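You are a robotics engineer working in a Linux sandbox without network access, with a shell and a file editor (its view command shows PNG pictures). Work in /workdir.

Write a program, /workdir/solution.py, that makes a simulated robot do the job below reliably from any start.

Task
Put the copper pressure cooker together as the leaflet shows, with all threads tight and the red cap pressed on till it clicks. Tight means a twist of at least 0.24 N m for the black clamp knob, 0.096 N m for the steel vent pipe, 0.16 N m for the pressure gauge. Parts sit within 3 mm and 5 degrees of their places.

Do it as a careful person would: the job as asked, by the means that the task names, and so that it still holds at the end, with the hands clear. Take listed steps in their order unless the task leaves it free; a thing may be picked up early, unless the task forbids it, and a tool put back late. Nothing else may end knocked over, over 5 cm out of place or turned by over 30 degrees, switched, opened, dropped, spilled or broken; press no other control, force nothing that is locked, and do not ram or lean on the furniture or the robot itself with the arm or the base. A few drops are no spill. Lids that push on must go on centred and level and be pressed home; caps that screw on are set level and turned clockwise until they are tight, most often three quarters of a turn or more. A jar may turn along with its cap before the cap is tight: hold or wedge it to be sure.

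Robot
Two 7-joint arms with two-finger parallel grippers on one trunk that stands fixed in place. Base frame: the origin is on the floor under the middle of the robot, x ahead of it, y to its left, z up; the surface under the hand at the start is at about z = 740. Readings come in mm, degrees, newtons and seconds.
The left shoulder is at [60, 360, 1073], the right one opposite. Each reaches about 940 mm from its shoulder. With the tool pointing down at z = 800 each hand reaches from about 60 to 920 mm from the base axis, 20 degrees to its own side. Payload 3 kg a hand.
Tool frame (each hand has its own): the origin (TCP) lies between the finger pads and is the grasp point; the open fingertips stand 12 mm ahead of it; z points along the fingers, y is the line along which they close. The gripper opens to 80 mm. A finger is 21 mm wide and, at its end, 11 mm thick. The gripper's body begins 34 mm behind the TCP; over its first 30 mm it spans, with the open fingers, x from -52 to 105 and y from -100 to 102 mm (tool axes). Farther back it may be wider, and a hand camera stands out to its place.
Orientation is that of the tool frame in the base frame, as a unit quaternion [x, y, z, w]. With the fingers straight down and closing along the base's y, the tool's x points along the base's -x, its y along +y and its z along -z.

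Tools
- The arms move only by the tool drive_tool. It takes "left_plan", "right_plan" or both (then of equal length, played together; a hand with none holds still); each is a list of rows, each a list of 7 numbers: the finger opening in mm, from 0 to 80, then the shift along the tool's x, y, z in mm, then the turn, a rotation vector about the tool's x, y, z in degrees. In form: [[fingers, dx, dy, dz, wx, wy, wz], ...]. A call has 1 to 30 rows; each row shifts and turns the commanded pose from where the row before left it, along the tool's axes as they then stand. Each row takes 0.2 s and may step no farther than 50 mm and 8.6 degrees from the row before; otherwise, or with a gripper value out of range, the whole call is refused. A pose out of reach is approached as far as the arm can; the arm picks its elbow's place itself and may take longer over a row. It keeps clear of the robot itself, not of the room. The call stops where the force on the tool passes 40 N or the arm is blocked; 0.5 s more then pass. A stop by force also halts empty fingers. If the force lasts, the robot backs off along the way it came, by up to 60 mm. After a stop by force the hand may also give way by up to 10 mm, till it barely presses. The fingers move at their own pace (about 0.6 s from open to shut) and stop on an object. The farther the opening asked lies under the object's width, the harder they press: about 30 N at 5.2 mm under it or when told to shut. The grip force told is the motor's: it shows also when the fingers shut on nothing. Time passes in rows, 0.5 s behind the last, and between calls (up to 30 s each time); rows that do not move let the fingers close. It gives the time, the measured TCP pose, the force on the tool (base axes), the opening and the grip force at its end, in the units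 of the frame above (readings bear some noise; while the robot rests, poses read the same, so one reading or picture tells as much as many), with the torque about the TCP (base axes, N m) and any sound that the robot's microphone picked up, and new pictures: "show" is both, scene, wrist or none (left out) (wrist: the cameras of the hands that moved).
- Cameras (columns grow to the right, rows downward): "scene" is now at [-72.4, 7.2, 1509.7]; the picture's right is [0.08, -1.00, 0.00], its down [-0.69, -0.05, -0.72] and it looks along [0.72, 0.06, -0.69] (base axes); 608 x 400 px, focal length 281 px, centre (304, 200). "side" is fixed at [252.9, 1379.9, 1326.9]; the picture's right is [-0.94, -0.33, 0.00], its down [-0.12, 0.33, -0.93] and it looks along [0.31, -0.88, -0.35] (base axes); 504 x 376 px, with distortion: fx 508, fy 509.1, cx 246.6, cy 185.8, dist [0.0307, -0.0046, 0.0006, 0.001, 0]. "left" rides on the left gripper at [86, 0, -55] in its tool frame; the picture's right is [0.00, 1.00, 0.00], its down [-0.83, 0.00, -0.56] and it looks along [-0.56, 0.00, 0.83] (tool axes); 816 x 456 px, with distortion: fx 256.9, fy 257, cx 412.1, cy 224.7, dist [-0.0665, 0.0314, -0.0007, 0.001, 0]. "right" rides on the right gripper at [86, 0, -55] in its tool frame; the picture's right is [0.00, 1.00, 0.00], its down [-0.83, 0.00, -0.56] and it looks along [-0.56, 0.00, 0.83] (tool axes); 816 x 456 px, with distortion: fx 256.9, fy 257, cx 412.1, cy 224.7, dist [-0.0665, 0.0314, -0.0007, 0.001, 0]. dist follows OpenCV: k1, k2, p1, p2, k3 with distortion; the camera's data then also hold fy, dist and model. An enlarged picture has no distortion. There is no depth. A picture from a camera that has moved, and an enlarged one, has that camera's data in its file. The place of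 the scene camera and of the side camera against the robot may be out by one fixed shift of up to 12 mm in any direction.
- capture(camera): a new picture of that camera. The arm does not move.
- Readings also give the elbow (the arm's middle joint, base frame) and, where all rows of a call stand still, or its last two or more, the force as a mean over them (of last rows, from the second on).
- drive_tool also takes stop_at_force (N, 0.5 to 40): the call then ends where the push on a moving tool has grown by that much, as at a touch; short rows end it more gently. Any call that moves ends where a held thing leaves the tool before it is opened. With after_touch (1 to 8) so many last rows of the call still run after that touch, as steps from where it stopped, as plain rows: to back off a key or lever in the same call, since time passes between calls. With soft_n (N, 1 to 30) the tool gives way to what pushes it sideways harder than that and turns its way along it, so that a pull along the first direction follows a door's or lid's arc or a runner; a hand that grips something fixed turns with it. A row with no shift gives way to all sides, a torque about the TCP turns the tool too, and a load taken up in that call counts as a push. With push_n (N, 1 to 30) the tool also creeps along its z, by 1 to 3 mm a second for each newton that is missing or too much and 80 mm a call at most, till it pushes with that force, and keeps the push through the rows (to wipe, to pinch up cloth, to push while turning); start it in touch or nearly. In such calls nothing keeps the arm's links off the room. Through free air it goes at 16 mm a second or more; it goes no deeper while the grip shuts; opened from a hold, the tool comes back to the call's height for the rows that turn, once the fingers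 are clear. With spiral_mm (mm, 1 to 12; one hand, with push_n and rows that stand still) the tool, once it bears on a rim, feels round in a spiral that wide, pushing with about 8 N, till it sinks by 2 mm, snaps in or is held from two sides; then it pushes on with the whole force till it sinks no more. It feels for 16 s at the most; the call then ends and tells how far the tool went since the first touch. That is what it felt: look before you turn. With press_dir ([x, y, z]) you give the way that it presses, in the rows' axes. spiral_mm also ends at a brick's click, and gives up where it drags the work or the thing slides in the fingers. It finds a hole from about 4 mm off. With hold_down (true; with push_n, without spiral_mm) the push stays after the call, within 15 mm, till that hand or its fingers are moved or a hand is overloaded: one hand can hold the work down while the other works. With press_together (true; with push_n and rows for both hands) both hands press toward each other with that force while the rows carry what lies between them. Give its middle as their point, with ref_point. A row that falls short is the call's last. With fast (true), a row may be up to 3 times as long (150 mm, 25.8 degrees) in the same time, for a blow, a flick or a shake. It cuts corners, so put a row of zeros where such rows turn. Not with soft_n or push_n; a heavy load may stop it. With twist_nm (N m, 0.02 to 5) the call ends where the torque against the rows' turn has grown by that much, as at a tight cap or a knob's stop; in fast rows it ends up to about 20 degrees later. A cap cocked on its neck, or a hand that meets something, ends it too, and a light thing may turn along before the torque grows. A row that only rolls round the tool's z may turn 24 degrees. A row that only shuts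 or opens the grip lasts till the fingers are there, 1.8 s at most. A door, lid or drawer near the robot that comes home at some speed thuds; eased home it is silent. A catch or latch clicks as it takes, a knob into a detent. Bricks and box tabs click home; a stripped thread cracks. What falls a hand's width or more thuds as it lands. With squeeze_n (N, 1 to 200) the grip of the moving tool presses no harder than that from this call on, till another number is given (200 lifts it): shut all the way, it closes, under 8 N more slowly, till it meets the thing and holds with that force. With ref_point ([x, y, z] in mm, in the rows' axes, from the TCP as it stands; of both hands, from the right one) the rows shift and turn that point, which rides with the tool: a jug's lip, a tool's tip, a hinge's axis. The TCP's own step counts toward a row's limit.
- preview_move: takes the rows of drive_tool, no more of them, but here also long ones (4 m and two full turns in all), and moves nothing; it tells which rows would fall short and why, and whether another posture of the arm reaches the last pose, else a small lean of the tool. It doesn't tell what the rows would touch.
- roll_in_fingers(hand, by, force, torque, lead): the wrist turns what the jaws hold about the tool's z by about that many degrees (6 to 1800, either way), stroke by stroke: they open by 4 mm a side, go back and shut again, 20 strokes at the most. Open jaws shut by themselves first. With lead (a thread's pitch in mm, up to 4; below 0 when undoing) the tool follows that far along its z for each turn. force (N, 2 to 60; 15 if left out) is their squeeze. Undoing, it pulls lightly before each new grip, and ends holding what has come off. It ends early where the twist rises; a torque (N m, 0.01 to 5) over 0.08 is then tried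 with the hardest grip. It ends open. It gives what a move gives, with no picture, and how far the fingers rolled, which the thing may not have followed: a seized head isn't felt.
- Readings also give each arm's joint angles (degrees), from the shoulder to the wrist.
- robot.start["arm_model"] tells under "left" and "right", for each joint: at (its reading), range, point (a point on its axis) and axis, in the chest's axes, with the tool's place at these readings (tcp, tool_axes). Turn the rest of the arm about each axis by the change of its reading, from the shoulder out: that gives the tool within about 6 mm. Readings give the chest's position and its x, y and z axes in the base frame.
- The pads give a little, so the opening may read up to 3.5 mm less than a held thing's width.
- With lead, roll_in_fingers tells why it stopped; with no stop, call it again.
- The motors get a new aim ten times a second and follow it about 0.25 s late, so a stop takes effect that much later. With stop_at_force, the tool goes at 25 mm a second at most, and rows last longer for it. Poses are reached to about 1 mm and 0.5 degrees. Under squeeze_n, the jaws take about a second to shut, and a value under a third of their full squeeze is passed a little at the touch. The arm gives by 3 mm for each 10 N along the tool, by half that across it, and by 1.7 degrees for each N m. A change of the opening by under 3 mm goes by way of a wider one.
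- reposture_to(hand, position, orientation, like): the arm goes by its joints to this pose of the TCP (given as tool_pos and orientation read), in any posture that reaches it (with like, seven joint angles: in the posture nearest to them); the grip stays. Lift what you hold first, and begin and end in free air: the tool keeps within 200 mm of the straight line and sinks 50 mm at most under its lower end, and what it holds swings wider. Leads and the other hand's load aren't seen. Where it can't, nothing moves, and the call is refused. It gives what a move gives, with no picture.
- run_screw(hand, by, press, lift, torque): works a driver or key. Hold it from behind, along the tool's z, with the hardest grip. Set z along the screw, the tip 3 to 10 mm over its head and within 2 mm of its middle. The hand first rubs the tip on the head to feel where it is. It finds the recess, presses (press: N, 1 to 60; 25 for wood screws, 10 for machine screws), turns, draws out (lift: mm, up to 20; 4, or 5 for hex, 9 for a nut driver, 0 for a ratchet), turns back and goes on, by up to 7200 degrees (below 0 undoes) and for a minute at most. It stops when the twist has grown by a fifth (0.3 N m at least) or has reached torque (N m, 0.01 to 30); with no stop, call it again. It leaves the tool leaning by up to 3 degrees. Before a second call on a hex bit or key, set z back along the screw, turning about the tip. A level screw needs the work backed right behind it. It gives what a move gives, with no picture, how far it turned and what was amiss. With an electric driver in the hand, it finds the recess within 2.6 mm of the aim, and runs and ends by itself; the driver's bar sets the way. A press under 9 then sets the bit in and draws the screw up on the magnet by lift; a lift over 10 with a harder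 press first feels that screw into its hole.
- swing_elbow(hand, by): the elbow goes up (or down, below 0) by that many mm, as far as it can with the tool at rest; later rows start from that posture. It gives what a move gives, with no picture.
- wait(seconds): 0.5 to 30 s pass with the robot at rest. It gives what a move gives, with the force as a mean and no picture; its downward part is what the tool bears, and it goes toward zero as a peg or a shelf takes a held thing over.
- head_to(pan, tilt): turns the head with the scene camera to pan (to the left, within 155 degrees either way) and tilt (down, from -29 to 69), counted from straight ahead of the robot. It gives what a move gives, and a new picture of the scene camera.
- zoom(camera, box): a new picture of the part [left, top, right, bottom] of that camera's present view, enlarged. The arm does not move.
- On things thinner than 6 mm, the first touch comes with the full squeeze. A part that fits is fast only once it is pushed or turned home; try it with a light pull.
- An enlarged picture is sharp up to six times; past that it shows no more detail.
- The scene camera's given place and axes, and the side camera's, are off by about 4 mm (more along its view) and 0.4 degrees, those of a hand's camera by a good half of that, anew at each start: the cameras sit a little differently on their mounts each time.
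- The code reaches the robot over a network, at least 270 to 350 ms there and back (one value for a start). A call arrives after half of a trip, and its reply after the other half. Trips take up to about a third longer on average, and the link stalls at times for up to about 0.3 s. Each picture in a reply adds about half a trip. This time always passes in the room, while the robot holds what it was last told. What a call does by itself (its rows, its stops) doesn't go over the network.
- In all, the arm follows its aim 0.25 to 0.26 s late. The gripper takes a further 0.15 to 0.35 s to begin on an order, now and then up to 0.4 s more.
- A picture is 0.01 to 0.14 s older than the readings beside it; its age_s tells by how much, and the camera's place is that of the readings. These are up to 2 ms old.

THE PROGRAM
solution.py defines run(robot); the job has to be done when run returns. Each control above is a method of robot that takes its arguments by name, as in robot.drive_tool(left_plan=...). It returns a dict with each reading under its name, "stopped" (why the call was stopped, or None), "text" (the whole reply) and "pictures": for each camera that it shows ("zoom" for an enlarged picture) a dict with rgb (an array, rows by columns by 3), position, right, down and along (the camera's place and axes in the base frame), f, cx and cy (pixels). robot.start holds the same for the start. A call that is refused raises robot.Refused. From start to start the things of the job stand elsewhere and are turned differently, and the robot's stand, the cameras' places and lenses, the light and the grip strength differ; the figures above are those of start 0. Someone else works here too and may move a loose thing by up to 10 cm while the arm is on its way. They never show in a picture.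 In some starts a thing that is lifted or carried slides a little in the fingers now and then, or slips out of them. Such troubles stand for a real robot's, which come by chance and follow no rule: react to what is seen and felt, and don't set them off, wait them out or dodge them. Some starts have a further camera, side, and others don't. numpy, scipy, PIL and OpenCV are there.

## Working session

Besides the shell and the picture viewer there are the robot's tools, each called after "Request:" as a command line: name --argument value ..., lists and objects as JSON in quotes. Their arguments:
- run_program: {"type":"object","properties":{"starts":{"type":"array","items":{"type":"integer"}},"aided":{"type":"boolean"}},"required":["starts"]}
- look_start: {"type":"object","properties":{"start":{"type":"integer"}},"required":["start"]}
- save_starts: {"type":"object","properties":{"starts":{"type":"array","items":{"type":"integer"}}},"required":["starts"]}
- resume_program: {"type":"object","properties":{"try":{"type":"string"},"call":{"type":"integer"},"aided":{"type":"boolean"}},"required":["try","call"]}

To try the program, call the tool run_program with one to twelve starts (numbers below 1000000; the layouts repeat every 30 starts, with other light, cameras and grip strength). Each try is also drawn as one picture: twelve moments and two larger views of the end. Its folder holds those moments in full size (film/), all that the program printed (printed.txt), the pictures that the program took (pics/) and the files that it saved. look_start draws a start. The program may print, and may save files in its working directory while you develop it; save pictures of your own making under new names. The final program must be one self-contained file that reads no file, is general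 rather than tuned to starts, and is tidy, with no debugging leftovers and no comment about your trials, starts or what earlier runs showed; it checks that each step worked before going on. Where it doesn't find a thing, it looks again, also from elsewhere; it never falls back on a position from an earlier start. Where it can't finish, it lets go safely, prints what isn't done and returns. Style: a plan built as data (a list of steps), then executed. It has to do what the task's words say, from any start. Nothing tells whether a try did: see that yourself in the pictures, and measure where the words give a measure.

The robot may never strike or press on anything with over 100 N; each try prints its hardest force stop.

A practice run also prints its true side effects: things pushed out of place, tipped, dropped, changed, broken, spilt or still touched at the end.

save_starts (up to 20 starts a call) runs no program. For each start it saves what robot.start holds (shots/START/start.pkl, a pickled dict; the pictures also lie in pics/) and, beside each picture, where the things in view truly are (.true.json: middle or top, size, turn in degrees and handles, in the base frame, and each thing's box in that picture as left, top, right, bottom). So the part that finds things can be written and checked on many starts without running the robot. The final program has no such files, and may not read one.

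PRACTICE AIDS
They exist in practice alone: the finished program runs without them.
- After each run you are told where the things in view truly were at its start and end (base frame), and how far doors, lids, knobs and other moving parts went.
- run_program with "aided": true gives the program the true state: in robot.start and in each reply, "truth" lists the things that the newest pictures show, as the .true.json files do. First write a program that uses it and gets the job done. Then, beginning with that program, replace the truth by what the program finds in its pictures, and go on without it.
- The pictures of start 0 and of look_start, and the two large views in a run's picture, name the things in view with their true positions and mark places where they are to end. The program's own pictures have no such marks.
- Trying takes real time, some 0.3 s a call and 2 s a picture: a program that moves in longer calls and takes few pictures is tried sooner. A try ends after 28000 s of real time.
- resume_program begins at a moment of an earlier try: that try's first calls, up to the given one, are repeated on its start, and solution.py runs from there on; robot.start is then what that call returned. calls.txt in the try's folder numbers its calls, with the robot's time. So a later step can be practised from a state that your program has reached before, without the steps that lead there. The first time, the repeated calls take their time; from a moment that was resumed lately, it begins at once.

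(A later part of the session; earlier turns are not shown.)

```bash
cd /workdir && cat src/i_scout.py src/j_planner.py
```

```text
# ---------------------------------------------------------------------------------------------
# Finding the parts and keeping track of them
# ---------------------------------------------------------------------------------------------

SWEEPS = (((620, 330, 0, -12), (760, 330, 0, 0), (740, 110, 0, 0), (620, 110, 0, -12)),
          ((600, 420, 15, -12), (760, 390, 30, 0), (760, 170, -25, 0), (600, 170, -15, -12)))
SNUG, SLIDING, LOOSE = (1, 1, 0.3, 0.1, 0.1, 0.5), (3, 3, 0.6, 0.3, 0.3, 3), (3, 3, 2, 6, 6, 10)
LEAST_SUPPORT, LEAST_MERIT = 0.35, 0.55


def tone_error(part, pose, views, others=()):
    """How far the tone at a part's marks is from its own, in units of the usual scatter."""
    if part.tone is None:
        return 0.0
    marks, samples = carry(pose, part.marks), []
    for view in views:
        seen = view.sees(marks + 0.5 * unit(view.eye - marks), [(part.shape, pose), *others])
        if seen.any():
            samples.append(view.sample(view.tones(1), marks[seen]))
    if not samples:
        return np.inf
    return float(np.linalg.norm((np.median(np.concatenate(samples), axis=0) - part.tone) / TONE_SCATTER))


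def spins_of(part, pose):
    """The poses that a small part may have taken unnoticed, by turning about its axis."""
    return [pose @ turn(Z * angle) for angle in np.arange(0, part.period if part.small else 1, TURN_STEP)]


class Scout:
    """Looks for the parts with the hand cameras."""

    def __init__(self, cell):
        self.cell, self.surveys = cell, 0

    def calibrate(self):
        """Calibrates each camera, at another place if its fingers don't stand out at the first."""
        for arm in self.cell.arms:
            self.cell.use(arm)
            for place, yaw in (((620, 400), 0), ((700, 250), 40), ((560, 520), -40)):
                self.cell.travel(arm, hand_pose((place[0], arm.side * place[1], TABLE + 260), yaw))
                if self.cell.cameras[arm].calibrate():
                    break
            else:
                raise Trouble(f"the {arm.name} camera does not make out its fingers")

    def look(self, points=None):
        cell = self.cell
        view = cell.cameras[cell.arm].look(points)
        if cell.load:
            view.blinds.append((cell.load.shape, view.tool @ cell.hold))
        return view

    def look_at(self, part):
        """A view of a part with a margin round it."""
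        return self.look(carry(part.pose, part.points[::3] + 8 * unit(part.points[::3] - part.shape.middle)))

    def look_round(self, part, also_wide=False):
        """Views of a part from two sides."""
        arm, poses = self.cell.viewpoints(part)
        self.cell.use(arm)
        views = []
        for pose in poses:
            self.cell.travel(arm, pose)
            views += [self.look_at(part), self.look()] if also_wide else [self.look_at(part)]
        return views

    def survey(self):
        """Looks over the whole table for all parts, from other places than the time before."""
        cell, views = self.cell, []
        if not self.surveys:
            self.calibrate()
        for arm in sorted(cell.arms, key=lambda arm: arm is not cell.arm):
            cell.use(arm)
            for x, y, yaw, lean in SWEEPS[self.surveys % len(SWEEPS)]:
                cell.travel(arm, hand_pose((x, 40 + arm.side * y, TABLE + 260), arm.side * yaw, lean))
                views.append(self.look())
        self.surveys += 1
        plan, pot = PlanView(views), cell.parts["pot"]
        for part in cell.parts.values():
            if not part.small and not part.base and (part is pot or pot.pose is not None):
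                self.find_large(cell.landmark(part), plan)
        if pot.pose is not None:
            self.find_small(plan)
        missing = [part.name for part in cell.parts.values() if part.pose is None and (part.grips or part is pot)]
        if missing:
            raise Trouble(f"not found: {', '.join(missing)}")

    def find_large(self, part, plan):
        """Confirms a large part at the pose where it was seen last, or else searches the map for it."""
        cell = self.cell
        assembly = [other for other in cell.parts.values() if other.root is part.root]
        others = cell.scenery(assembly)

        def confirm(guesses, leeway):
            views = sorted(plan.views, key=lambda view: np.linalg.norm(view.eye - place_of(guesses[0])))[:4]
            fits = [fit(part.shape, guess, views, leeway, 5, others) for guess in guesses]
            fits = [(support, pose) for pose, support in fits
                    if support > (LEAST_SUPPORT if part.name != "leaflet" else 0.2) and tone_error(part, pose, views, others) < 2.2]
            return max(fits, key=lambda item: item[0])[1] if fits else None

        pose = None if part.pose is None else confirm([part.pose], SLIDING)
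        if pose is None:
            allowed = np.ones(plan.cells.shape[:2], bool)
            for other in cell.standing_parts(assembly):
                if not other.small:
                    allowed &= flat_distance(plan.cells, place_of(other.pose)) > 60
            if part.name == "leaflet":
                behind = plan.cells - place_of(cell.parts["pot"].pose)
                allowed &= (behind[..., 0] > 150) & (np.abs(behind[..., 1]) < 250)
            for guess in plan.guesses(part, allowed, part.pose[2, 3] - TABLE if part.base else 0.0):
                flipped = guess @ turn(Z * 180)
                pose = confirm({"lid": [guess, flipped], "pot": [guess if guess[0, 1] > 0 else flipped]}.get(part.name, [guess]), SLIDING)
                if pose is not None:
                    break
        if len(assembly) == 1:
            part.lose()
            part.pose = self.find_fallen(part) if pose is None and part.seat else pose
        elif pose is not None:
            cell.relocate(part, pose)

    def find_fallen(self, part):
        """The pose of a large part that has come down on something, below where it was last; None if it isn't there."""
        middle, others = carry(part.last, part.shape.middle), self.cell.scenery()
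        column = Part(part.name, Shape(cylinder(part.radius + 20, 0, 170)), 360, pose=shift(*middle[:2], TABLE))
        views = self.look_round(column)
        slants = [Z * 0, *[tilt * toward(way) for tilt in (8, 16, 26) for way in range(0, 360, 45)]]
        guesses = [turn(slant + Z * yaw, middle) @ levelled(part.last) for slant in slants for yaw in ([0] if part.round else [0, -8, 8])]
        levels = np.arange(TABLE, TABLE + 135, 3) - part.last[2, 3]
        offsets = lattice(spread(24, 3), spread(24, 3), levels)
        fits = [fit(part.shape, guess, views, LOOSE, 4, others) for guess in best_matches(part.shape, guesses, views, offsets, others, 2)[:6]]
        pose, support = max(fits, key=lambda found: found[1] * (tone_error(part, found[0], views, others) < 2.2))
        return pose if support > LEAST_SUPPORT + 0.1 else None

    def find_small(self, plan):
        """Takes a close look at whatever stands out on the table, and then over the cooker, till no small part is missing."""
        cell, lid = self.cell, self.cell.parts["lid"]
        loose = [part for part in cell.parts.values() if part.small and not part.base]
        cell.table_top, places = plan.ground(cell.parts["pot"], cell.parts["board"], cell.scenery(loose))
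        for part in loose:
            if part.pose is not None and part.middle[2] < TABLE + 50 and not any(flat_distance(p, part.middle) < 10 for p in places[:10]):
                part.lose()
        places = [place_of(part.last) for part in loose if part.pose is None and part.seat and part.last[2, 3] > TABLE + 50] + places
        if lid.base:
            places += [carry(lid.pose, spot) for spot in lattice(spread(66, 33), spread(66, 33), [18]) if flat_distance(spot, 0) < 80]
        for place in places:
            known = [part for part in loose if part.pose is not None]
            if len(known) < len(loose) and all(flat_distance(place, part.middle) > part.shape.size / 3 + 8 for part in known):
                self.identify(place, [part for part in loose if part.pose is None])

    def identify(self, place, suspects):
        """Tells which of the small parts is at a place, if any, and how it rests there."""
        cell = self.cell
        try:
            views = self.look_round(Part("thing", SMALL_THING, 360, pose=shift(place)))
        except Trouble:
            return
        others, board = cell.scenery(), cell.parts["board"]
        by_board = board.pose is not None and BOARD.distance(carry(inverse(board.pose), [place]), 25)[0] < 20
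        levels = np.array([0, board.level]) + TABLE - place[2] if by_board and place[2] < TABLE + 10 else [0]
        offsets = lattice(spread(17, 1.4), spread(17, 1.4), levels)

        def rated(part, guess, offsets=lattice(*[spread(2, 1)] * 3)):
            pose, support = locate(part.shape, spins_of(part, guess), views, offsets, LOOSE, others)
            doubts = (0.3 * max(tone_error(part, pose, views, others) - 1, 0) + 0.03 * (tilt_of(pose) > 10)
                      + 0.04 * max(abs(cell.room(pose, part.points)[0]) - 0.8, 0))
            return support + part.shape.size / 400 - doubts, part, pose

        options = [(0.0, None, None)]
        for part in {part.shape: part for part in reversed(suspects)}.values():
            rests = [(0, 0), (180, 0), *itertools.product([25], range(0, 360, 45)), *itertools.product(part.lying, range(0, 360, 20))]
            guesses = [part.resting(place, *rest) for rest in rests]
            guesses += [pose for guess in guesses[:2] for pose in spins_of(part, guess)[1:]]
            options += [rated(part, guess) for guess in best_matches(part.shape, guesses, views, offsets, others, 0.7)[:4]
                        if tone_error(part, guess, views, others) < 2.5]
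        merit, part, pose = max(options, key=lambda option: option[0])
        if part:
            reverse = rated(part, pose @ turn(Y * 180, part.shape.middle), np.outer(spread(8, 1), axis_of(pose)))
            merit, part, pose = reverse if reverse[0] > merit else (merit, part, pose)
        if merit > LEAST_MERIT:
            part.pose = levelled(pose) if tilt_of(pose) < 3 else pose

    def track(self, part, views, may_tilt=True):
        """The pose of a part that should be near its known one. The newest view that shows it must bear it out."""
        others = self.cell.scenery([part])
        guess = levelled(part.pose) if tilt_of(part.pose) < 2 and not part.base else part.pose
        pose, support = guess, -1.0
        for leeway, rise in [(SLIDING, 0)] * bool(tilt_of(guess) < 2 or not may_tilt) + [(LOOSE, 4)] * may_tilt:
            found = locate(part.shape, spins_of(part, guess), views, lattice(spread(8, 2), spread(8, 2), spread(rise, 2)), leeway, others)
            pose, support = found if found[1] > support + 0.05 else (pose, support)
        newest = [view for view in views if len(view.outline(part.shape, pose, others)[0]) > 40][-1:] or views[-1:]
        if min(support, fit(part.shape, pose, newest, [0.05] * 6, 0.7, others)[1] * 1.4) < LEAST_SUPPORT:
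            raise Trouble(f"the {part.name} is not where it was")
        return pose

    def check_hold(self):
        """Measures how the load sits in the fingers."""
        cell, part = self.cell, self.cell.load
        camera = cell.cameras[cell.arm]
        view = camera.look(carry(cell.arm.pose @ cell.hold, part.points[::3] + 6 * unit(part.points[::3] - part.shape.middle)))
        view.blinds += cell.scenery()
        view = view.seen_from_tool()
        guesses = [turn(Y * angle, Z * PAD_MIDDLE) @ hold for angle in (0, -7, 7, -14, 14, -22, 22) for hold in spins_of(part, cell.hold)]
        hold, support = locate(part.shape, guesses, [view], lattice(spread(10, 2), [0], spread(10, 2)), (1.5, 0.7, 1.5, 1.5, 3, 3))
        if support < LEAST_SUPPORT:
            raise Trouble(f"the {part.name} is not in the fingers as it should be")
        cell.hold = hold


# ---------------------------------------------------------------------------------------------
# Choosing the hand and the grip
# ---------------------------------------------------------------------------------------------

RELAY_COST = 8.0
SHORTEST_STROKE, LONGEST_STROKE = 45, 240


@dataclass
class Stance:
    """A pose of the hand at a part: how far the part still has to fall, and how far the hand can turn it from there."""
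    cost: float
    hand: np.ndarray = None
    drop: float = 0.0
    stroke: float = 0.0


class Station:
    """A pose at which a part is taken, put down or turned. Short strokes add up to stroke_cost."""

    def __init__(self, cell, part, pose, drop=0.0, stroke_cost=0.0):
        self.cell, self.part, self.pose, self.stroke_cost = cell, part, pose, stroke_cost
        self.drops, self.stances = np.arange(0, drop + 1, 2.0), {}

    def stance(self, arm, grip):
        """The best way for that hand to be here with that grip."""
        if (arm, grip) not in self.stances:
            hands = np.array([raised(self.pose @ self.part.turns @ grip.pose, drop) for drop in self.drops])
            with self.cell.supposing(self.part, self.pose):
                costs = self.cell.pose_costs(arm, hands.reshape(-1, 4, 4), grip.opening).reshape(hands.shape[:2])
            strokes, going = np.zeros(costs.shape), np.isfinite(costs)
            if self.stroke_cost:
                for steps in range(1, LONGEST_STROKE // TURN_STEP + 1):
                    going &= np.isfinite(np.roll(costs, steps, axis=1))
                    strokes += TURN_STEP * going
                costs = costs + np.where(strokes >= SHORTEST_STROKE, self.stroke_cost * SHORTEST_STROKE / strokes.clip(1), np.inf)
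            costs = costs + self.drops[:, None] / 1.5
            best = np.unravel_index(costs.argmin(), costs.shape)
            self.stances[arm, grip] = Stance(costs[best], hands[best], self.drops[best[0]], strokes[best])
        return self.stances[arm, grip]


@dataclass
class Move:
    """One hand's visit to some stations, all with the same grip."""
    cost: float
    arm: Arm = None
    grip: Grip = None
    stations: tuple = ()

    @property
    def stances(self):
        return [station.stance(self.arm, self.grip) for station in self.stations]


class Planner:
    """Finds the moves that take a part to where it belongs."""

    def __init__(self, cell):
        self.cell = cell

    def cheapest(self, grips, stations, limit=np.inf):
        """The best move over these stations that costs less than the limit; its cost is infinite if there is none."""
        best = Move(np.inf)
        for grip, arm in itertools.product(sorted(grips, key=lambda grip: grip.cost), self.cell.arms):
            cost = grip.cost + 0.2 * (arm is not self.cell.arm)
            for station in stations:
                if cost < limit:
                    cost += station.stance(arm, grip).cost
            if cost < limit:
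                best, limit = Move(cost, arm, grip, stations), cost
        return best

    def free_place(self, part, arms, reach):
        """The place on the table with the most room for a part, within so much reach of these arms."""
        cell = self.cell
        places = lattice(np.arange(450, 950, 12), np.arange(-600, 600, 12), [TABLE])
        things = cKDTree(np.concatenate([carry(other.pose, other.points)[:, :2] for other in cell.standing_parts([part])]))
        room = np.minimum(things.query(places[:, :2])[0], -polygon_distance(cell.table_top.corners, places[:, :2]) - 15) - part.radius
        distance = np.max([flat_distance(places, arm.kinematics.shoulder) for arm in arms], axis=0)
        merit = room.clip(None, 70) - 2 * (distance - reach).clip(0) - flat_distance(places, part.middle) / 50
        return places[np.where(room > 12, merit, -np.inf).argmax()] if room.max() > 12 else None

    def stopovers(self, part, tilt):
        """Stations on free places of the table, with the part upright or on its side."""
        cell = self.cell
        places = [self.free_place(part, arms, 620 if tilt else 760) for arms in (cell.arms[:1], cell.arms[1:], cell.arms)]
        yaws = range(0, 360, 90) if tilt else [heading(part.pose[:3, 0])]
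        return [Station(cell, part, part.resting(place, tilt, yaw), drop=14 * part.small)
                for place in places if place is not None for yaw in yaws]

    def first_move(self, part, targets):
        """The first move of the cheapest route to one of the targets. A part may be put down and gripped anew on the way."""
        source = Station(self.cell, part, part.pose)
        best, limit, least = None, np.inf, min(self.cheapest(part.grips, [target]).cost for target in targets)
        for tilts in [(), (0,), (90,), (90, 0)] if part.small and tilt_of(part.pose) > 45 else [(), (0,)]:
            if limit <= least + RELAY_COST * len(tilts):
                break
            for route in itertools.product([source], *[self.stopovers(part, tilt) for tilt in tilts], targets):
                cost, moves = RELAY_COST * len(tilts), []
                for leg in zip(route, route[1:]):
                    if cost < limit:
                        moves.append(self.cheapest(part.grips, leg, limit - cost))
                        cost += moves[-1].cost
                if cost < limit:
                    best, limit = moves[0], cost
        if best is None:
            part.lose()
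            raise Trouble(f"no hand can move the {part.name} from where it is")
        return best

    def visit(self, part, grips, pose, stroke_cost=0.0):
        """The best way to work on a part at a pose."""
        move = self.cheapest(grips, [Station(self.cell, part, pose, stroke_cost=stroke_cost)])
        if move.arm is None:
            raise Trouble(f"no hand can get at the {part.name}")
        return move

    def in_the_way(self, part):
        """The loose things that would be caught if this part were lifted."""
        lifted = np.array([raised(part.pose, height) for height in (4, 8, 14, 22, 32)])
        return [other for other in self.cell.standing_parts([part]) if other.grips and not other.base
                and part.shape.distance(carry(inverse(lifted) @ other.pose, other.points).reshape(-1, 3), 3).min() < 1.5
                and other.middle[2] > carry(part.pose, part.points)[:, 2].min() + 4 and other.radius < part.radius]
```

```bash
cd /workdir && cat src/b_solids.py src/c_vision.py
```

```text
# ---------------------------------------------------------------------------------------------
# Solids: their outlines as a camera sees them, what they hide, and how far points are from them
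# ---------------------------------------------------------------------------------------------

def polygon_distance(corners, points):
    """Distance of plane points from a closed polygon, negative inside."""
    start = corners[:, None]
    side = np.roll(corners, -1, axis=0)[:, None] - start
    offset = points[None] - start
    along = np.clip((offset * side).sum(-1) / (side * side).sum(-1), 0, 1)
    distance = np.linalg.norm(offset - along[..., None] * side, axis=-1).min(axis=0)
    straddles = (offset[..., 1] >= 0) != (offset[..., 1] >= side[..., 1])
    left = (side[..., 0] * offset[..., 1] - side[..., 1] * offset[..., 0]) * side[..., 1] > 0
    return np.where((straddles & left).sum(axis=0) % 2, -distance, distance)


class Lathe:
    """A turned solid. The profile of (radius, height) runs anticlockwise; creases are its sharp corners."""

    def __init__(self, profile, creases=(), at=(0, 0)):
        self.profile, self.creases = np.array(profile, float), set(creases)
        self.centre = np.array([*at, 0.0])
        self.sides = np.roll(self.profile, -1, axis=0) - self.profile
        self.normals = unit(self.sides[:, ::-1] * [1, -1])
        radius = self.profile[:, 0].max()
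        self.box = self.centre + [[-radius, -radius, self.profile[:, 1].min()], [radius, radius, self.profile[:, 1].max()]]

    def outline(self, eye, spacing):
        """Points of the edges that face the eye, with their directions and outward normals."""
        eye = eye - self.centre
        found = []
        for i, (radius, height) in enumerate(self.profile):
            before, after = self.normals[i - 1], self.normals[i]
            if radius > 0:
                out = toward(np.linspace(0, 360, int(np.clip(6.3 * radius / spacing, 14, 240)), endpoint=False))
                seen = [n[0] * (out @ eye - radius) + n[1] * (eye[2] - height) > 0 for n in (before, after)]
                convex = before[0] * after[1] - before[1] * after[0] > 0
                out = out[(seen[0] != seen[1]) & convex | seen[0] & seen[1] & (i in self.creases)]
                normal = unit(before + after)
                found.append((out * radius + Z * height, np.cross(Z, out), out * normal[0] + Z * normal[1]))
            length = np.linalg.norm(self.sides[i])
            if after[0] > 0.2 and length > 1.5:
                cosine = (radius - after[1] * (eye[2] - height) / after[0]) / max(np.hypot(*eye[:2]), 1e-6)
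                if abs(cosine) < 1:
                    count = int(np.ceil(length / spacing))
                    r, z = (self.profile[i] + np.outer((np.arange(count) + 0.5) / count, self.sides[i])).T
                    for out in toward(heading(eye) + np.degrees(np.arccos(cosine)) * np.array([1, -1])):
                        found.append((np.outer(r, out) + np.outer(z, Z),
                                      np.tile(unit(out * self.sides[i, 0] + Z * self.sides[i, 1]), (count, 1)),
                                      np.tile(out * after[0] + Z * after[1], (count, 1))))
        points, directions, normals = map(np.concatenate, zip(*found))
        return points + self.centre, directions, normals

    def hides(self, points, eye):
        start, ray = (points - self.centre)[None], (eye - points)[None]
        (r, z), (dr, dz) = self.profile.T[..., None], self.sides.T[..., None]
        dz = np.where(np.abs(dz) < 0.01, 0.01, dz)
        r_start, r_ray = r + dr / dz * (start[..., 2] - z), dr / dz * ray[..., 2]
        a = (ray[..., :2] ** 2).sum(-1) - r_ray ** 2
        b = (start[..., :2] * ray[..., :2]).sum(-1) - r_start * r_ray
        c = (start[..., :2] ** 2).sum(-1) - r_start ** 2
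        square = b * b - a * c
        hidden = np.zeros(len(points), bool)
        for sign in (1, -1):
            t = (-b + sign * np.sqrt(square.clip(0))) / np.where(np.abs(a) < 1e-9, 1e-9, a)
            along = (start[..., 2] + t * ray[..., 2] - z) / dz
            hidden |= ((square > 0) & (t > 0) & (t < 1) & (along >= 0) & (along <= 1)).any(axis=0)
        return hidden

    def distance(self, points):
        points = points - self.centre
        return polygon_distance(self.profile, np.c_[np.hypot(points[:, 0], points[:, 1]) + 1e-6, points[:, 2]])

    def surface(self, spacing):
        rings = []
        for corner, side in zip(self.profile, self.sides):
            count = int(np.ceil(np.linalg.norm(side) / spacing))
            for r, z in corner + np.outer(np.arange(count) / count, side):
                if r > 0:
                    rings.append(toward(np.linspace(0, 360, max(8, int(6.3 * r / spacing)), endpoint=False)) * r + Z * z)
        return np.concatenate(rings) + self.centre


class Prism:
    """A plane polygon, anticlockwise, drawn out from one height to another."""

    def __init__(self, corners, bottom, top, creases=True):
        self.corners, self.levels, self.creases = np.array(corners, float), (bottom, top), creases
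        self.sides = np.roll(self.corners, -1, axis=0) - self.corners
        self.normals = np.c_[unit(self.sides[:, ::-1] * [1, -1]), np.zeros(len(self.sides))]
        self.box = np.array([[*self.corners.min(axis=0), bottom], [*self.corners.max(axis=0), top]])

    def rim(self, spacing):
        """Points round the polygon, with the number of the side that each lies on."""
        counts = np.ceil(np.linalg.norm(self.sides, axis=1) / spacing).astype(int)
        side = np.repeat(np.arange(len(counts)), counts)
        along = np.concatenate([(np.arange(count) + 0.5) / count for count in counts])
        return np.c_[self.corners[side] + self.sides[side] * along[:, None], np.zeros(len(side))], side

    def outline(self, eye, spacing):
        rim, side = self.rim(spacing)
        wall_seen = ((eye[:2] - self.corners) * self.normals[:, :2]).sum(-1) > 0
        found = []
        for level, up in zip(self.levels, (-1, 1)):
            end_seen = up * (eye[2] - level) > 0
            keep = (wall_seen[side] != end_seen) | wall_seen[side] & end_seen & self.creases
            normals = self.normals[side[keep]]
            found.append((rim[keep] + Z * level, np.cross(Z, normals), unit(normals + up * Z)))
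        count = int(np.ceil(np.ptp(self.levels) / spacing))
        heights = self.levels[0] + np.ptp(self.levels) * (np.arange(count) + 0.5) / count
        for i in np.flatnonzero(wall_seen != np.roll(wall_seen, 1)):
            if np.cross(self.normals[i - 1], self.normals[i])[2] > 0:
                found.append((np.c_[np.tile(self.corners[i], (count, 1)), heights], np.tile(Z, (count, 1)),
                              np.tile(unit(self.normals[i - 1] + self.normals[i]), (count, 1))))
        return tuple(map(np.concatenate, zip(*found)))

    def hides(self, points, eye):
        ray = eye - points
        offset, side = self.corners[:, None] - points[None, :, :2], self.sides[:, None]
        cross = ray[:, 0] * side[..., 1] - ray[:, 1] * side[..., 0]
        cross = np.where(np.abs(cross) < 1e-9, 1e-9, cross)
        t = (offset[..., 0] * side[..., 1] - offset[..., 1] * side[..., 0]) / cross
        along = (offset[..., 0] * ray[:, 1] - offset[..., 1] * ray[:, 0]) / cross
        height = points[:, 2] + t * ray[:, 2]
        hidden = ((t > 0) & (t < 1) & (along >= 0) & (along <= 1)
                  & (height > self.levels[0]) & (height < self.levels[1])).any(axis=0)
        for level in self.levels:
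            t = (level - points[:, 2]) / np.where(np.abs(ray[:, 2]) < 1e-9, 1e-9, ray[:, 2])
            hidden |= (t > 0) & (t < 1) & (polygon_distance(self.corners, (points + t[:, None] * ray)[:, :2]) < 0)
        return hidden

    def distance(self, points):
        beside = polygon_distance(self.corners, points[:, :2])
        beyond = np.maximum(self.levels[0] - points[:, 2], points[:, 2] - self.levels[1])
        return np.hypot(beside.clip(0), beyond.clip(0)) + np.maximum(beside, beyond).clip(None, 0)

    def surface(self, spacing):
        rim, _ = self.rim(spacing)
        rim = np.r_[rim, np.c_[self.corners, np.zeros(len(self.corners))]]
        walls = [rim + Z * z for z in np.linspace(*self.levels, int(np.ceil(np.ptp(self.levels) / spacing)) + 1)]
        grid = np.stack(np.meshgrid(*[np.arange(lo + spacing / 2, hi, spacing) for lo, hi in self.box.T[:2]]), -1).reshape(-1, 2)
        grid = grid[polygon_distance(self.corners, grid) < 0]
        return np.concatenate(walls + [np.c_[grid, np.full(len(grid), z)] for z in self.levels])


def block(xs, ys, zs, creases=True):
    (x0, x1), (y0, y1) = sorted(xs), sorted(ys)
    return Prism([(x0, y0), (x1, y0), (x1, y1), (x0, y1)], *zs, creases)


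def cylinder(radius, bottom, top, at=(0, 0), creases=()):
    return Lathe([(0, bottom), (radius, bottom), (radius, top), (0, top)], creases, at)


class Shape:
    """A rigid set of solids. Unseen ones take up room but have no edges to go by."""

    def __init__(self, *solids, unseen=()):
        self.seen, self.solids = solids, (*solids, *unseen)
        corners = np.concatenate([solid.box for solid in self.solids])
        self.box = np.array([corners.min(axis=0), corners.max(axis=0)])
        self.middle, self.size = self.box.mean(axis=0), np.linalg.norm(np.ptp(self.box, axis=0))

    def outline(self, eye, spacing, framed):
        """The visible edge points with their directions and normals, all in the shape's own frame."""
        edges = [np.concatenate(kind) for kind in zip(*(solid.outline(eye, spacing) for solid in self.seen))]
        points, directions, normals = np.array(edges)[:, framed(edges[0])]
        outside = points + 0.25 * normals
        visible = ~self.hides(outside, eye)
        if len(self.solids) > 1:
            visible &= self.distance(outside, within=1) > 0
        return points[visible], directions[visible], normals[visible]

    def hides(self, points, eye):
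        hidden = np.zeros(len(points), bool)
        ray = eye - points
        ray = np.where(np.abs(ray) < 1e-9, 1e-9, ray)
        for solid in self.solids:
            ends = (solid.box[:, None] - points) / ray
            near = ~hidden & (ends.min(axis=0).max(axis=1).clip(0) <= ends.max(axis=0).min(axis=1).clip(None, 1))
            if near.any():
                hidden[near] = solid.hides(points[near], eye)
        return hidden

    def distance(self, points, within):
        """Signed distances of points from the shape, cut off at within."""
        distance = np.full(len(points), float(within))
        for solid in self.solids:
            near = ((points > solid.box[0] - within) & (points < solid.box[1] + within)).all(axis=1)
            if near.any():
                distance[near] = np.minimum(distance[near], solid.distance(points[near]))
        return distance

    def surface(self, spacing):
        return np.concatenate([solid.surface(spacing) for solid in self.solids])

    def skin(self, spacing):
        """The points of the surface that are not inside another solid."""
        points = self.surface(spacing)
        return points[self.distance(points, 1) > -0.5]


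# ---------------------------------------------------------------------------------------------
# Pictures, and fitting shapes to their edges
# ---------------------------------------------------------------------------------------------

LOGARITHMS = np.log(np.arange(256, dtype=np.float32) + 20)
TONES_OF_COLOURS = np.array([[1 / 3, 1 / 3, 1 / 3], [2, -2, 0], [0, 2, -2]], np.float32)


def grain_of(tones, blur):
    """Per pixel, how clearly an edge runs there and in which way, as a vector of twice its angle."""
    across, down = (cv2.Sobel(tones, cv2.CV_32F, *order) * (blur / 8) for order in ((1, 0), (0, 1)))
    xx, yy, xy = (np.einsum("ijk,ijk->ij", a, b) for a, b in ((across, across), (down, down), (across, down)))
    grain = np.stack([xx - yy, 2 * xy], axis=-1) / (xx + yy + 0.03 ** 2)[..., None]
    return cv2.GaussianBlur(grain, (0, 0), 0.6 * blur)


def half_octave(blur):
    return 2 ** (round(2 * np.log2(blur)) / 2)


class View:
    """A picture with the poses of its camera and hand, and the things that stood before the lens."""

    def __init__(self, picture, camera, tool=None, blinds=()):
        self.picture, self.camera, self.tool, self.blinds = picture, camera, tool, list(blinds)
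        self.rgb, self.eye = picture["rgb"], place_of(camera)
        self.focal = np.array([picture["f"], picture.get("fy", picture["f"])])
        self.centre = np.array([picture["cx"], picture["cy"]]) - 0.5
        self.distortion = picture.get("dist", np.zeros(5))

    def seen_from_tool(self):
        """The same view with all its poses in the frame of the tool."""
        back = inverse(self.tool)
        return View(self.picture, back @ self.camera, np.eye(4), [(shape, back @ pose) for shape, pose in self.blinds])

    def project(self, points):
        local = self.camera[:3, :3].T @ (points - self.eye).reshape(-1, 3).T
        x, y = (local[:2] / local[2].clip(1e-3)).clip(-3, 3)
        if np.any(self.distortion):
            k1, k2, p1, p2, k3 = self.distortion
            square = x * x + y * y
            gain = 1 + square * (k1 + square * (k2 + square * k3))
            x, y = x * gain + 2 * p1 * x * y + p2 * (square + 2 * x * x), y * gain + 2 * p2 * x * y + p1 * (square + 2 * y * y)
        return np.stack([x * self.focal[0] + self.centre[0], y * self.focal[1] + self.centre[1]], -1).reshape(*points.shape[:-1], 2)

    def pixel_size(self, points):
        return ((points - self.eye) @ axis_of(self.camera)).clip(1e-3) / self.focal[0]

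    def frames(self, points, margin=3):
        pixels = self.project(points)
        return ((pixels > margin) & (pixels < np.array(self.rgb.shape[1::-1]) - 1 - margin)).all(axis=-1)

    def sees(self, points, others=()):
        seen = self.frames(points)
        for shape, pose in (*self.blinds, *others):
            if seen.any():
                back = inverse(pose)
                seen[seen] = ~shape.hides(carry(back, points[seen]), carry(back, self.eye))
        return seen

    @functools.lru_cache(12)
    def tones(self, blur):
        """The picture as log brightness and two log colour ratios, which shade changes little."""
        return cv2.GaussianBlur(cv2.transform(LOGARITHMS[self.rgb], TONES_OF_COLOURS), (0, 0), blur)

    @functools.lru_cache(4)
    def grain(self, blur):
        return np.pad(grain_of(self.tones(0.6 * blur), blur)[3:-3, 3:-3], ((3, 3), (3, 3), (0, 0)))

    def sample(self, image, points):
        pixels = self.project(points).astype(np.float32)
        flat = pixels.reshape(-1, 2)
        flat = np.resize(flat, (-(-len(flat) // 1024), 1024, 2))
        values = cv2.remap(image, flat, None, cv2.INTER_LINEAR, borderMode=cv2.BORDER_REPLICATE)
        return values.reshape(-1, *image.shape[2:])[:pixels.size // 2].reshape(*pixels.shape[:-1], *image.shape[2:])

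    def edges_near(self, points, directions, reach):
        """For each point of an outline: the way across it, how far along that an edge lies, and its weight."""
        across = unit(np.cross(points - self.eye, directions))
        pixel = self.pixel_size(points)
        step = np.maximum(reach / 8, 0.45 * pixel)
        steps = np.arange(-9, 10)
        probes = (points[:, None, None] + (step[:, None] * steps)[..., None, None] * across[:, None, None]
                  + (step[:, None] * [-2, 0, 2])[:, None, :, None] * directions[:, None, None])
        profile = self.sample(self.tones(half_octave(max(0.8 * np.median(step / pixel), 0.7))), probes).mean(axis=2)
        slope = np.linalg.norm(profile[:, 2:] - profile[:, :-2], axis=-1)
        before, peak, after = slope[:, :-2], slope[:, 1:-1], slope[:, 2:]
        weight = peak ** 2 / (peak ** 2 + 0.06 ** 2)
        merit = ((peak > before) & (peak >= after)) * np.sqrt(peak) * weight * np.exp(-(steps[2:-2] / 7.0) ** 2)
        best = (np.arange(len(points)), merit.argmax(axis=1))
        fraction = 0.5 * (after - before)[best] / np.maximum((2 * peak - before - after)[best], 1e-6)
        return across, (steps[2:-2][best[1]] + fraction.clip(-0.5, 0.5)) * step, weight[best] * (merit[best] > 0)

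    def match(self, points, directions, offsets, blur):
        """How well an outline lies on edges after each of these shifts; blur is in mm."""
        run = unit(self.project(points + 0.1 * directions) - self.project(points))
        wanted = np.c_[run[:, 1] ** 2 - run[:, 0] ** 2, -2 * run[:, 0] * run[:, 1]]
        grain = self.grain(half_octave(max(blur / np.median(self.pixel_size(points)), 1)))
        return np.concatenate([self.sample(grain, points + batch[:, None]).reshape(len(batch), -1) @ wanted.ravel()
                               for batch in np.array_split(offsets, len(offsets) // 1500 + 1)]) / len(points)

    def outline(self, shape, pose, others=(), spacing=None):
        """The points of a shape's edges that this picture shows, with their directions."""
        pixel = np.linalg.norm(carry(pose, shape.middle) - self.eye) / self.focal[0]
        spacing = spacing or np.clip(shape.size / 45, 2 * pixel, 12 * pixel)
        points, directions, normals = shape.outline(carry(inverse(pose), self.eye), spacing,
                                                    lambda edge: self.frames(carry(pose, edge)))
        seen = self.sees(carry(pose, points + 0.3 * normals), others)
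        points, directions = carry(pose, points[seen]), directions[seen] @ pose[:3, :3].T
        _, distinct = np.unique(np.floor(self.project(points) * pixel / (0.6 * spacing)) @ [1, 4096], return_index=True)
        return points[distinct], directions[distinct]


def align(outline, views, pose, centre, leeway, reaches):
    """Moves a pose till its outline lies on the views' edges.

    The leeway tells by how much the first guess may be off, along and about the base axes; each reach
    is one round that looks so far for edges. Gives the pose and the share of the outline that has an edge.
    """
    stiffness = 1 / np.array(leeway, float) ** 2
    total, support = np.zeros(6), 0.0
    for reach in reaches:
        rows, offsets, weights, blurs = [], [], [], []
        for view in views:
            points, directions = outline(view, pose)
            if len(points) > 5:
                across, offset, weight = view.edges_near(points, directions, reach)
                rows.append(np.c_[across, np.radians(np.cross(points - centre, across))])
                offsets.append(offset)
                weights.append(weight)
                blurs.append(np.hypot(0.12, 0.5 * view.pixel_size(points)))
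        if not rows:
            return pose, 0.0
        rows, offsets, weights, blurs = map(np.concatenate, (rows, offsets, weights, blurs))
        change = np.zeros(6)
        for width in (0.7, 0.5, 0.35, 0.25, 0.25):
            scale = np.maximum(blurs, width * reach)
            trust = weights / (1 + ((offsets - rows @ change) / scale) ** 2) ** 2 / (4 * scale ** 2)
            change = np.linalg.solve(rows.T @ (trust[:, None] * rows) + np.diag(stiffness),
                                     rows.T @ (trust * offsets) - stiffness * total)
        support = float(np.mean(weights * (np.abs(offsets - rows @ change) < 2.2 * blurs)))
        pose = shift(change[:3]) @ turn(change[3:], centre) @ pose
        centre, total = centre + change[:3], total + change
    return pose, support


def reaches_from(first):
    return [*np.geomspace(first, 0.6, int(np.ceil(np.log(max(first, 0.7) / 0.6) / np.log(1.45))) + 1), 0.6]


def fit(shape, pose, views, leeway, reach=3.0, others=()):
    """The pose of a shape that suits the views best, and the share of its outline that they confirm."""
    return align(lambda view, now: view.outline(shape, now, others), views, pose,
                 carry(pose, shape.middle), leeway, reaches_from(reach))


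def best_matches(shape, guesses, views, offsets, others=(), blur=1.1):
    """The guessed poses, each after the shift that suits the views best, the best of them first."""
    rated = []
    for pose in guesses:
        scores = np.zeros(len(offsets))
        for view in views:
            points, directions = view.outline(shape, pose, others, spacing=shape.size / 30)
            if len(points) > 5:
                scores += view.match(points, directions, offsets, blur)
        rated.append((scores.max(), shift(offsets[scores.argmax()]) @ pose))
    return [pose for _, pose in sorted(rated, key=lambda item: -item[0])]


def locate(shape, guesses, views, offsets, leeway, others=()):
    """Fits a shape that is probably at the first of the guesses, but may be off by one of the offsets."""
    near = fit(shape, guesses[0], views, leeway, 2.5, others)
    match = best_matches(shape, guesses, views, offsets, others)[0]
    if np.abs(carry(match, shape.box) - carry(near[0], shape.box)).max() < 2 and near[1] > 0.5:
        return near
    far = fit(shape, match, views, leeway, 2.5, others)
    return far if far[1] > near[1] + 0.06 else near


def lattice(*steps):
    return np.stack(np.meshgrid(*steps, indexing="ij"), axis=-1).reshape(-1, len(steps)).astype(float)


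def spread(half, step):
    return np.arange(-round(half / step), round(half / step) + 1) * step
```

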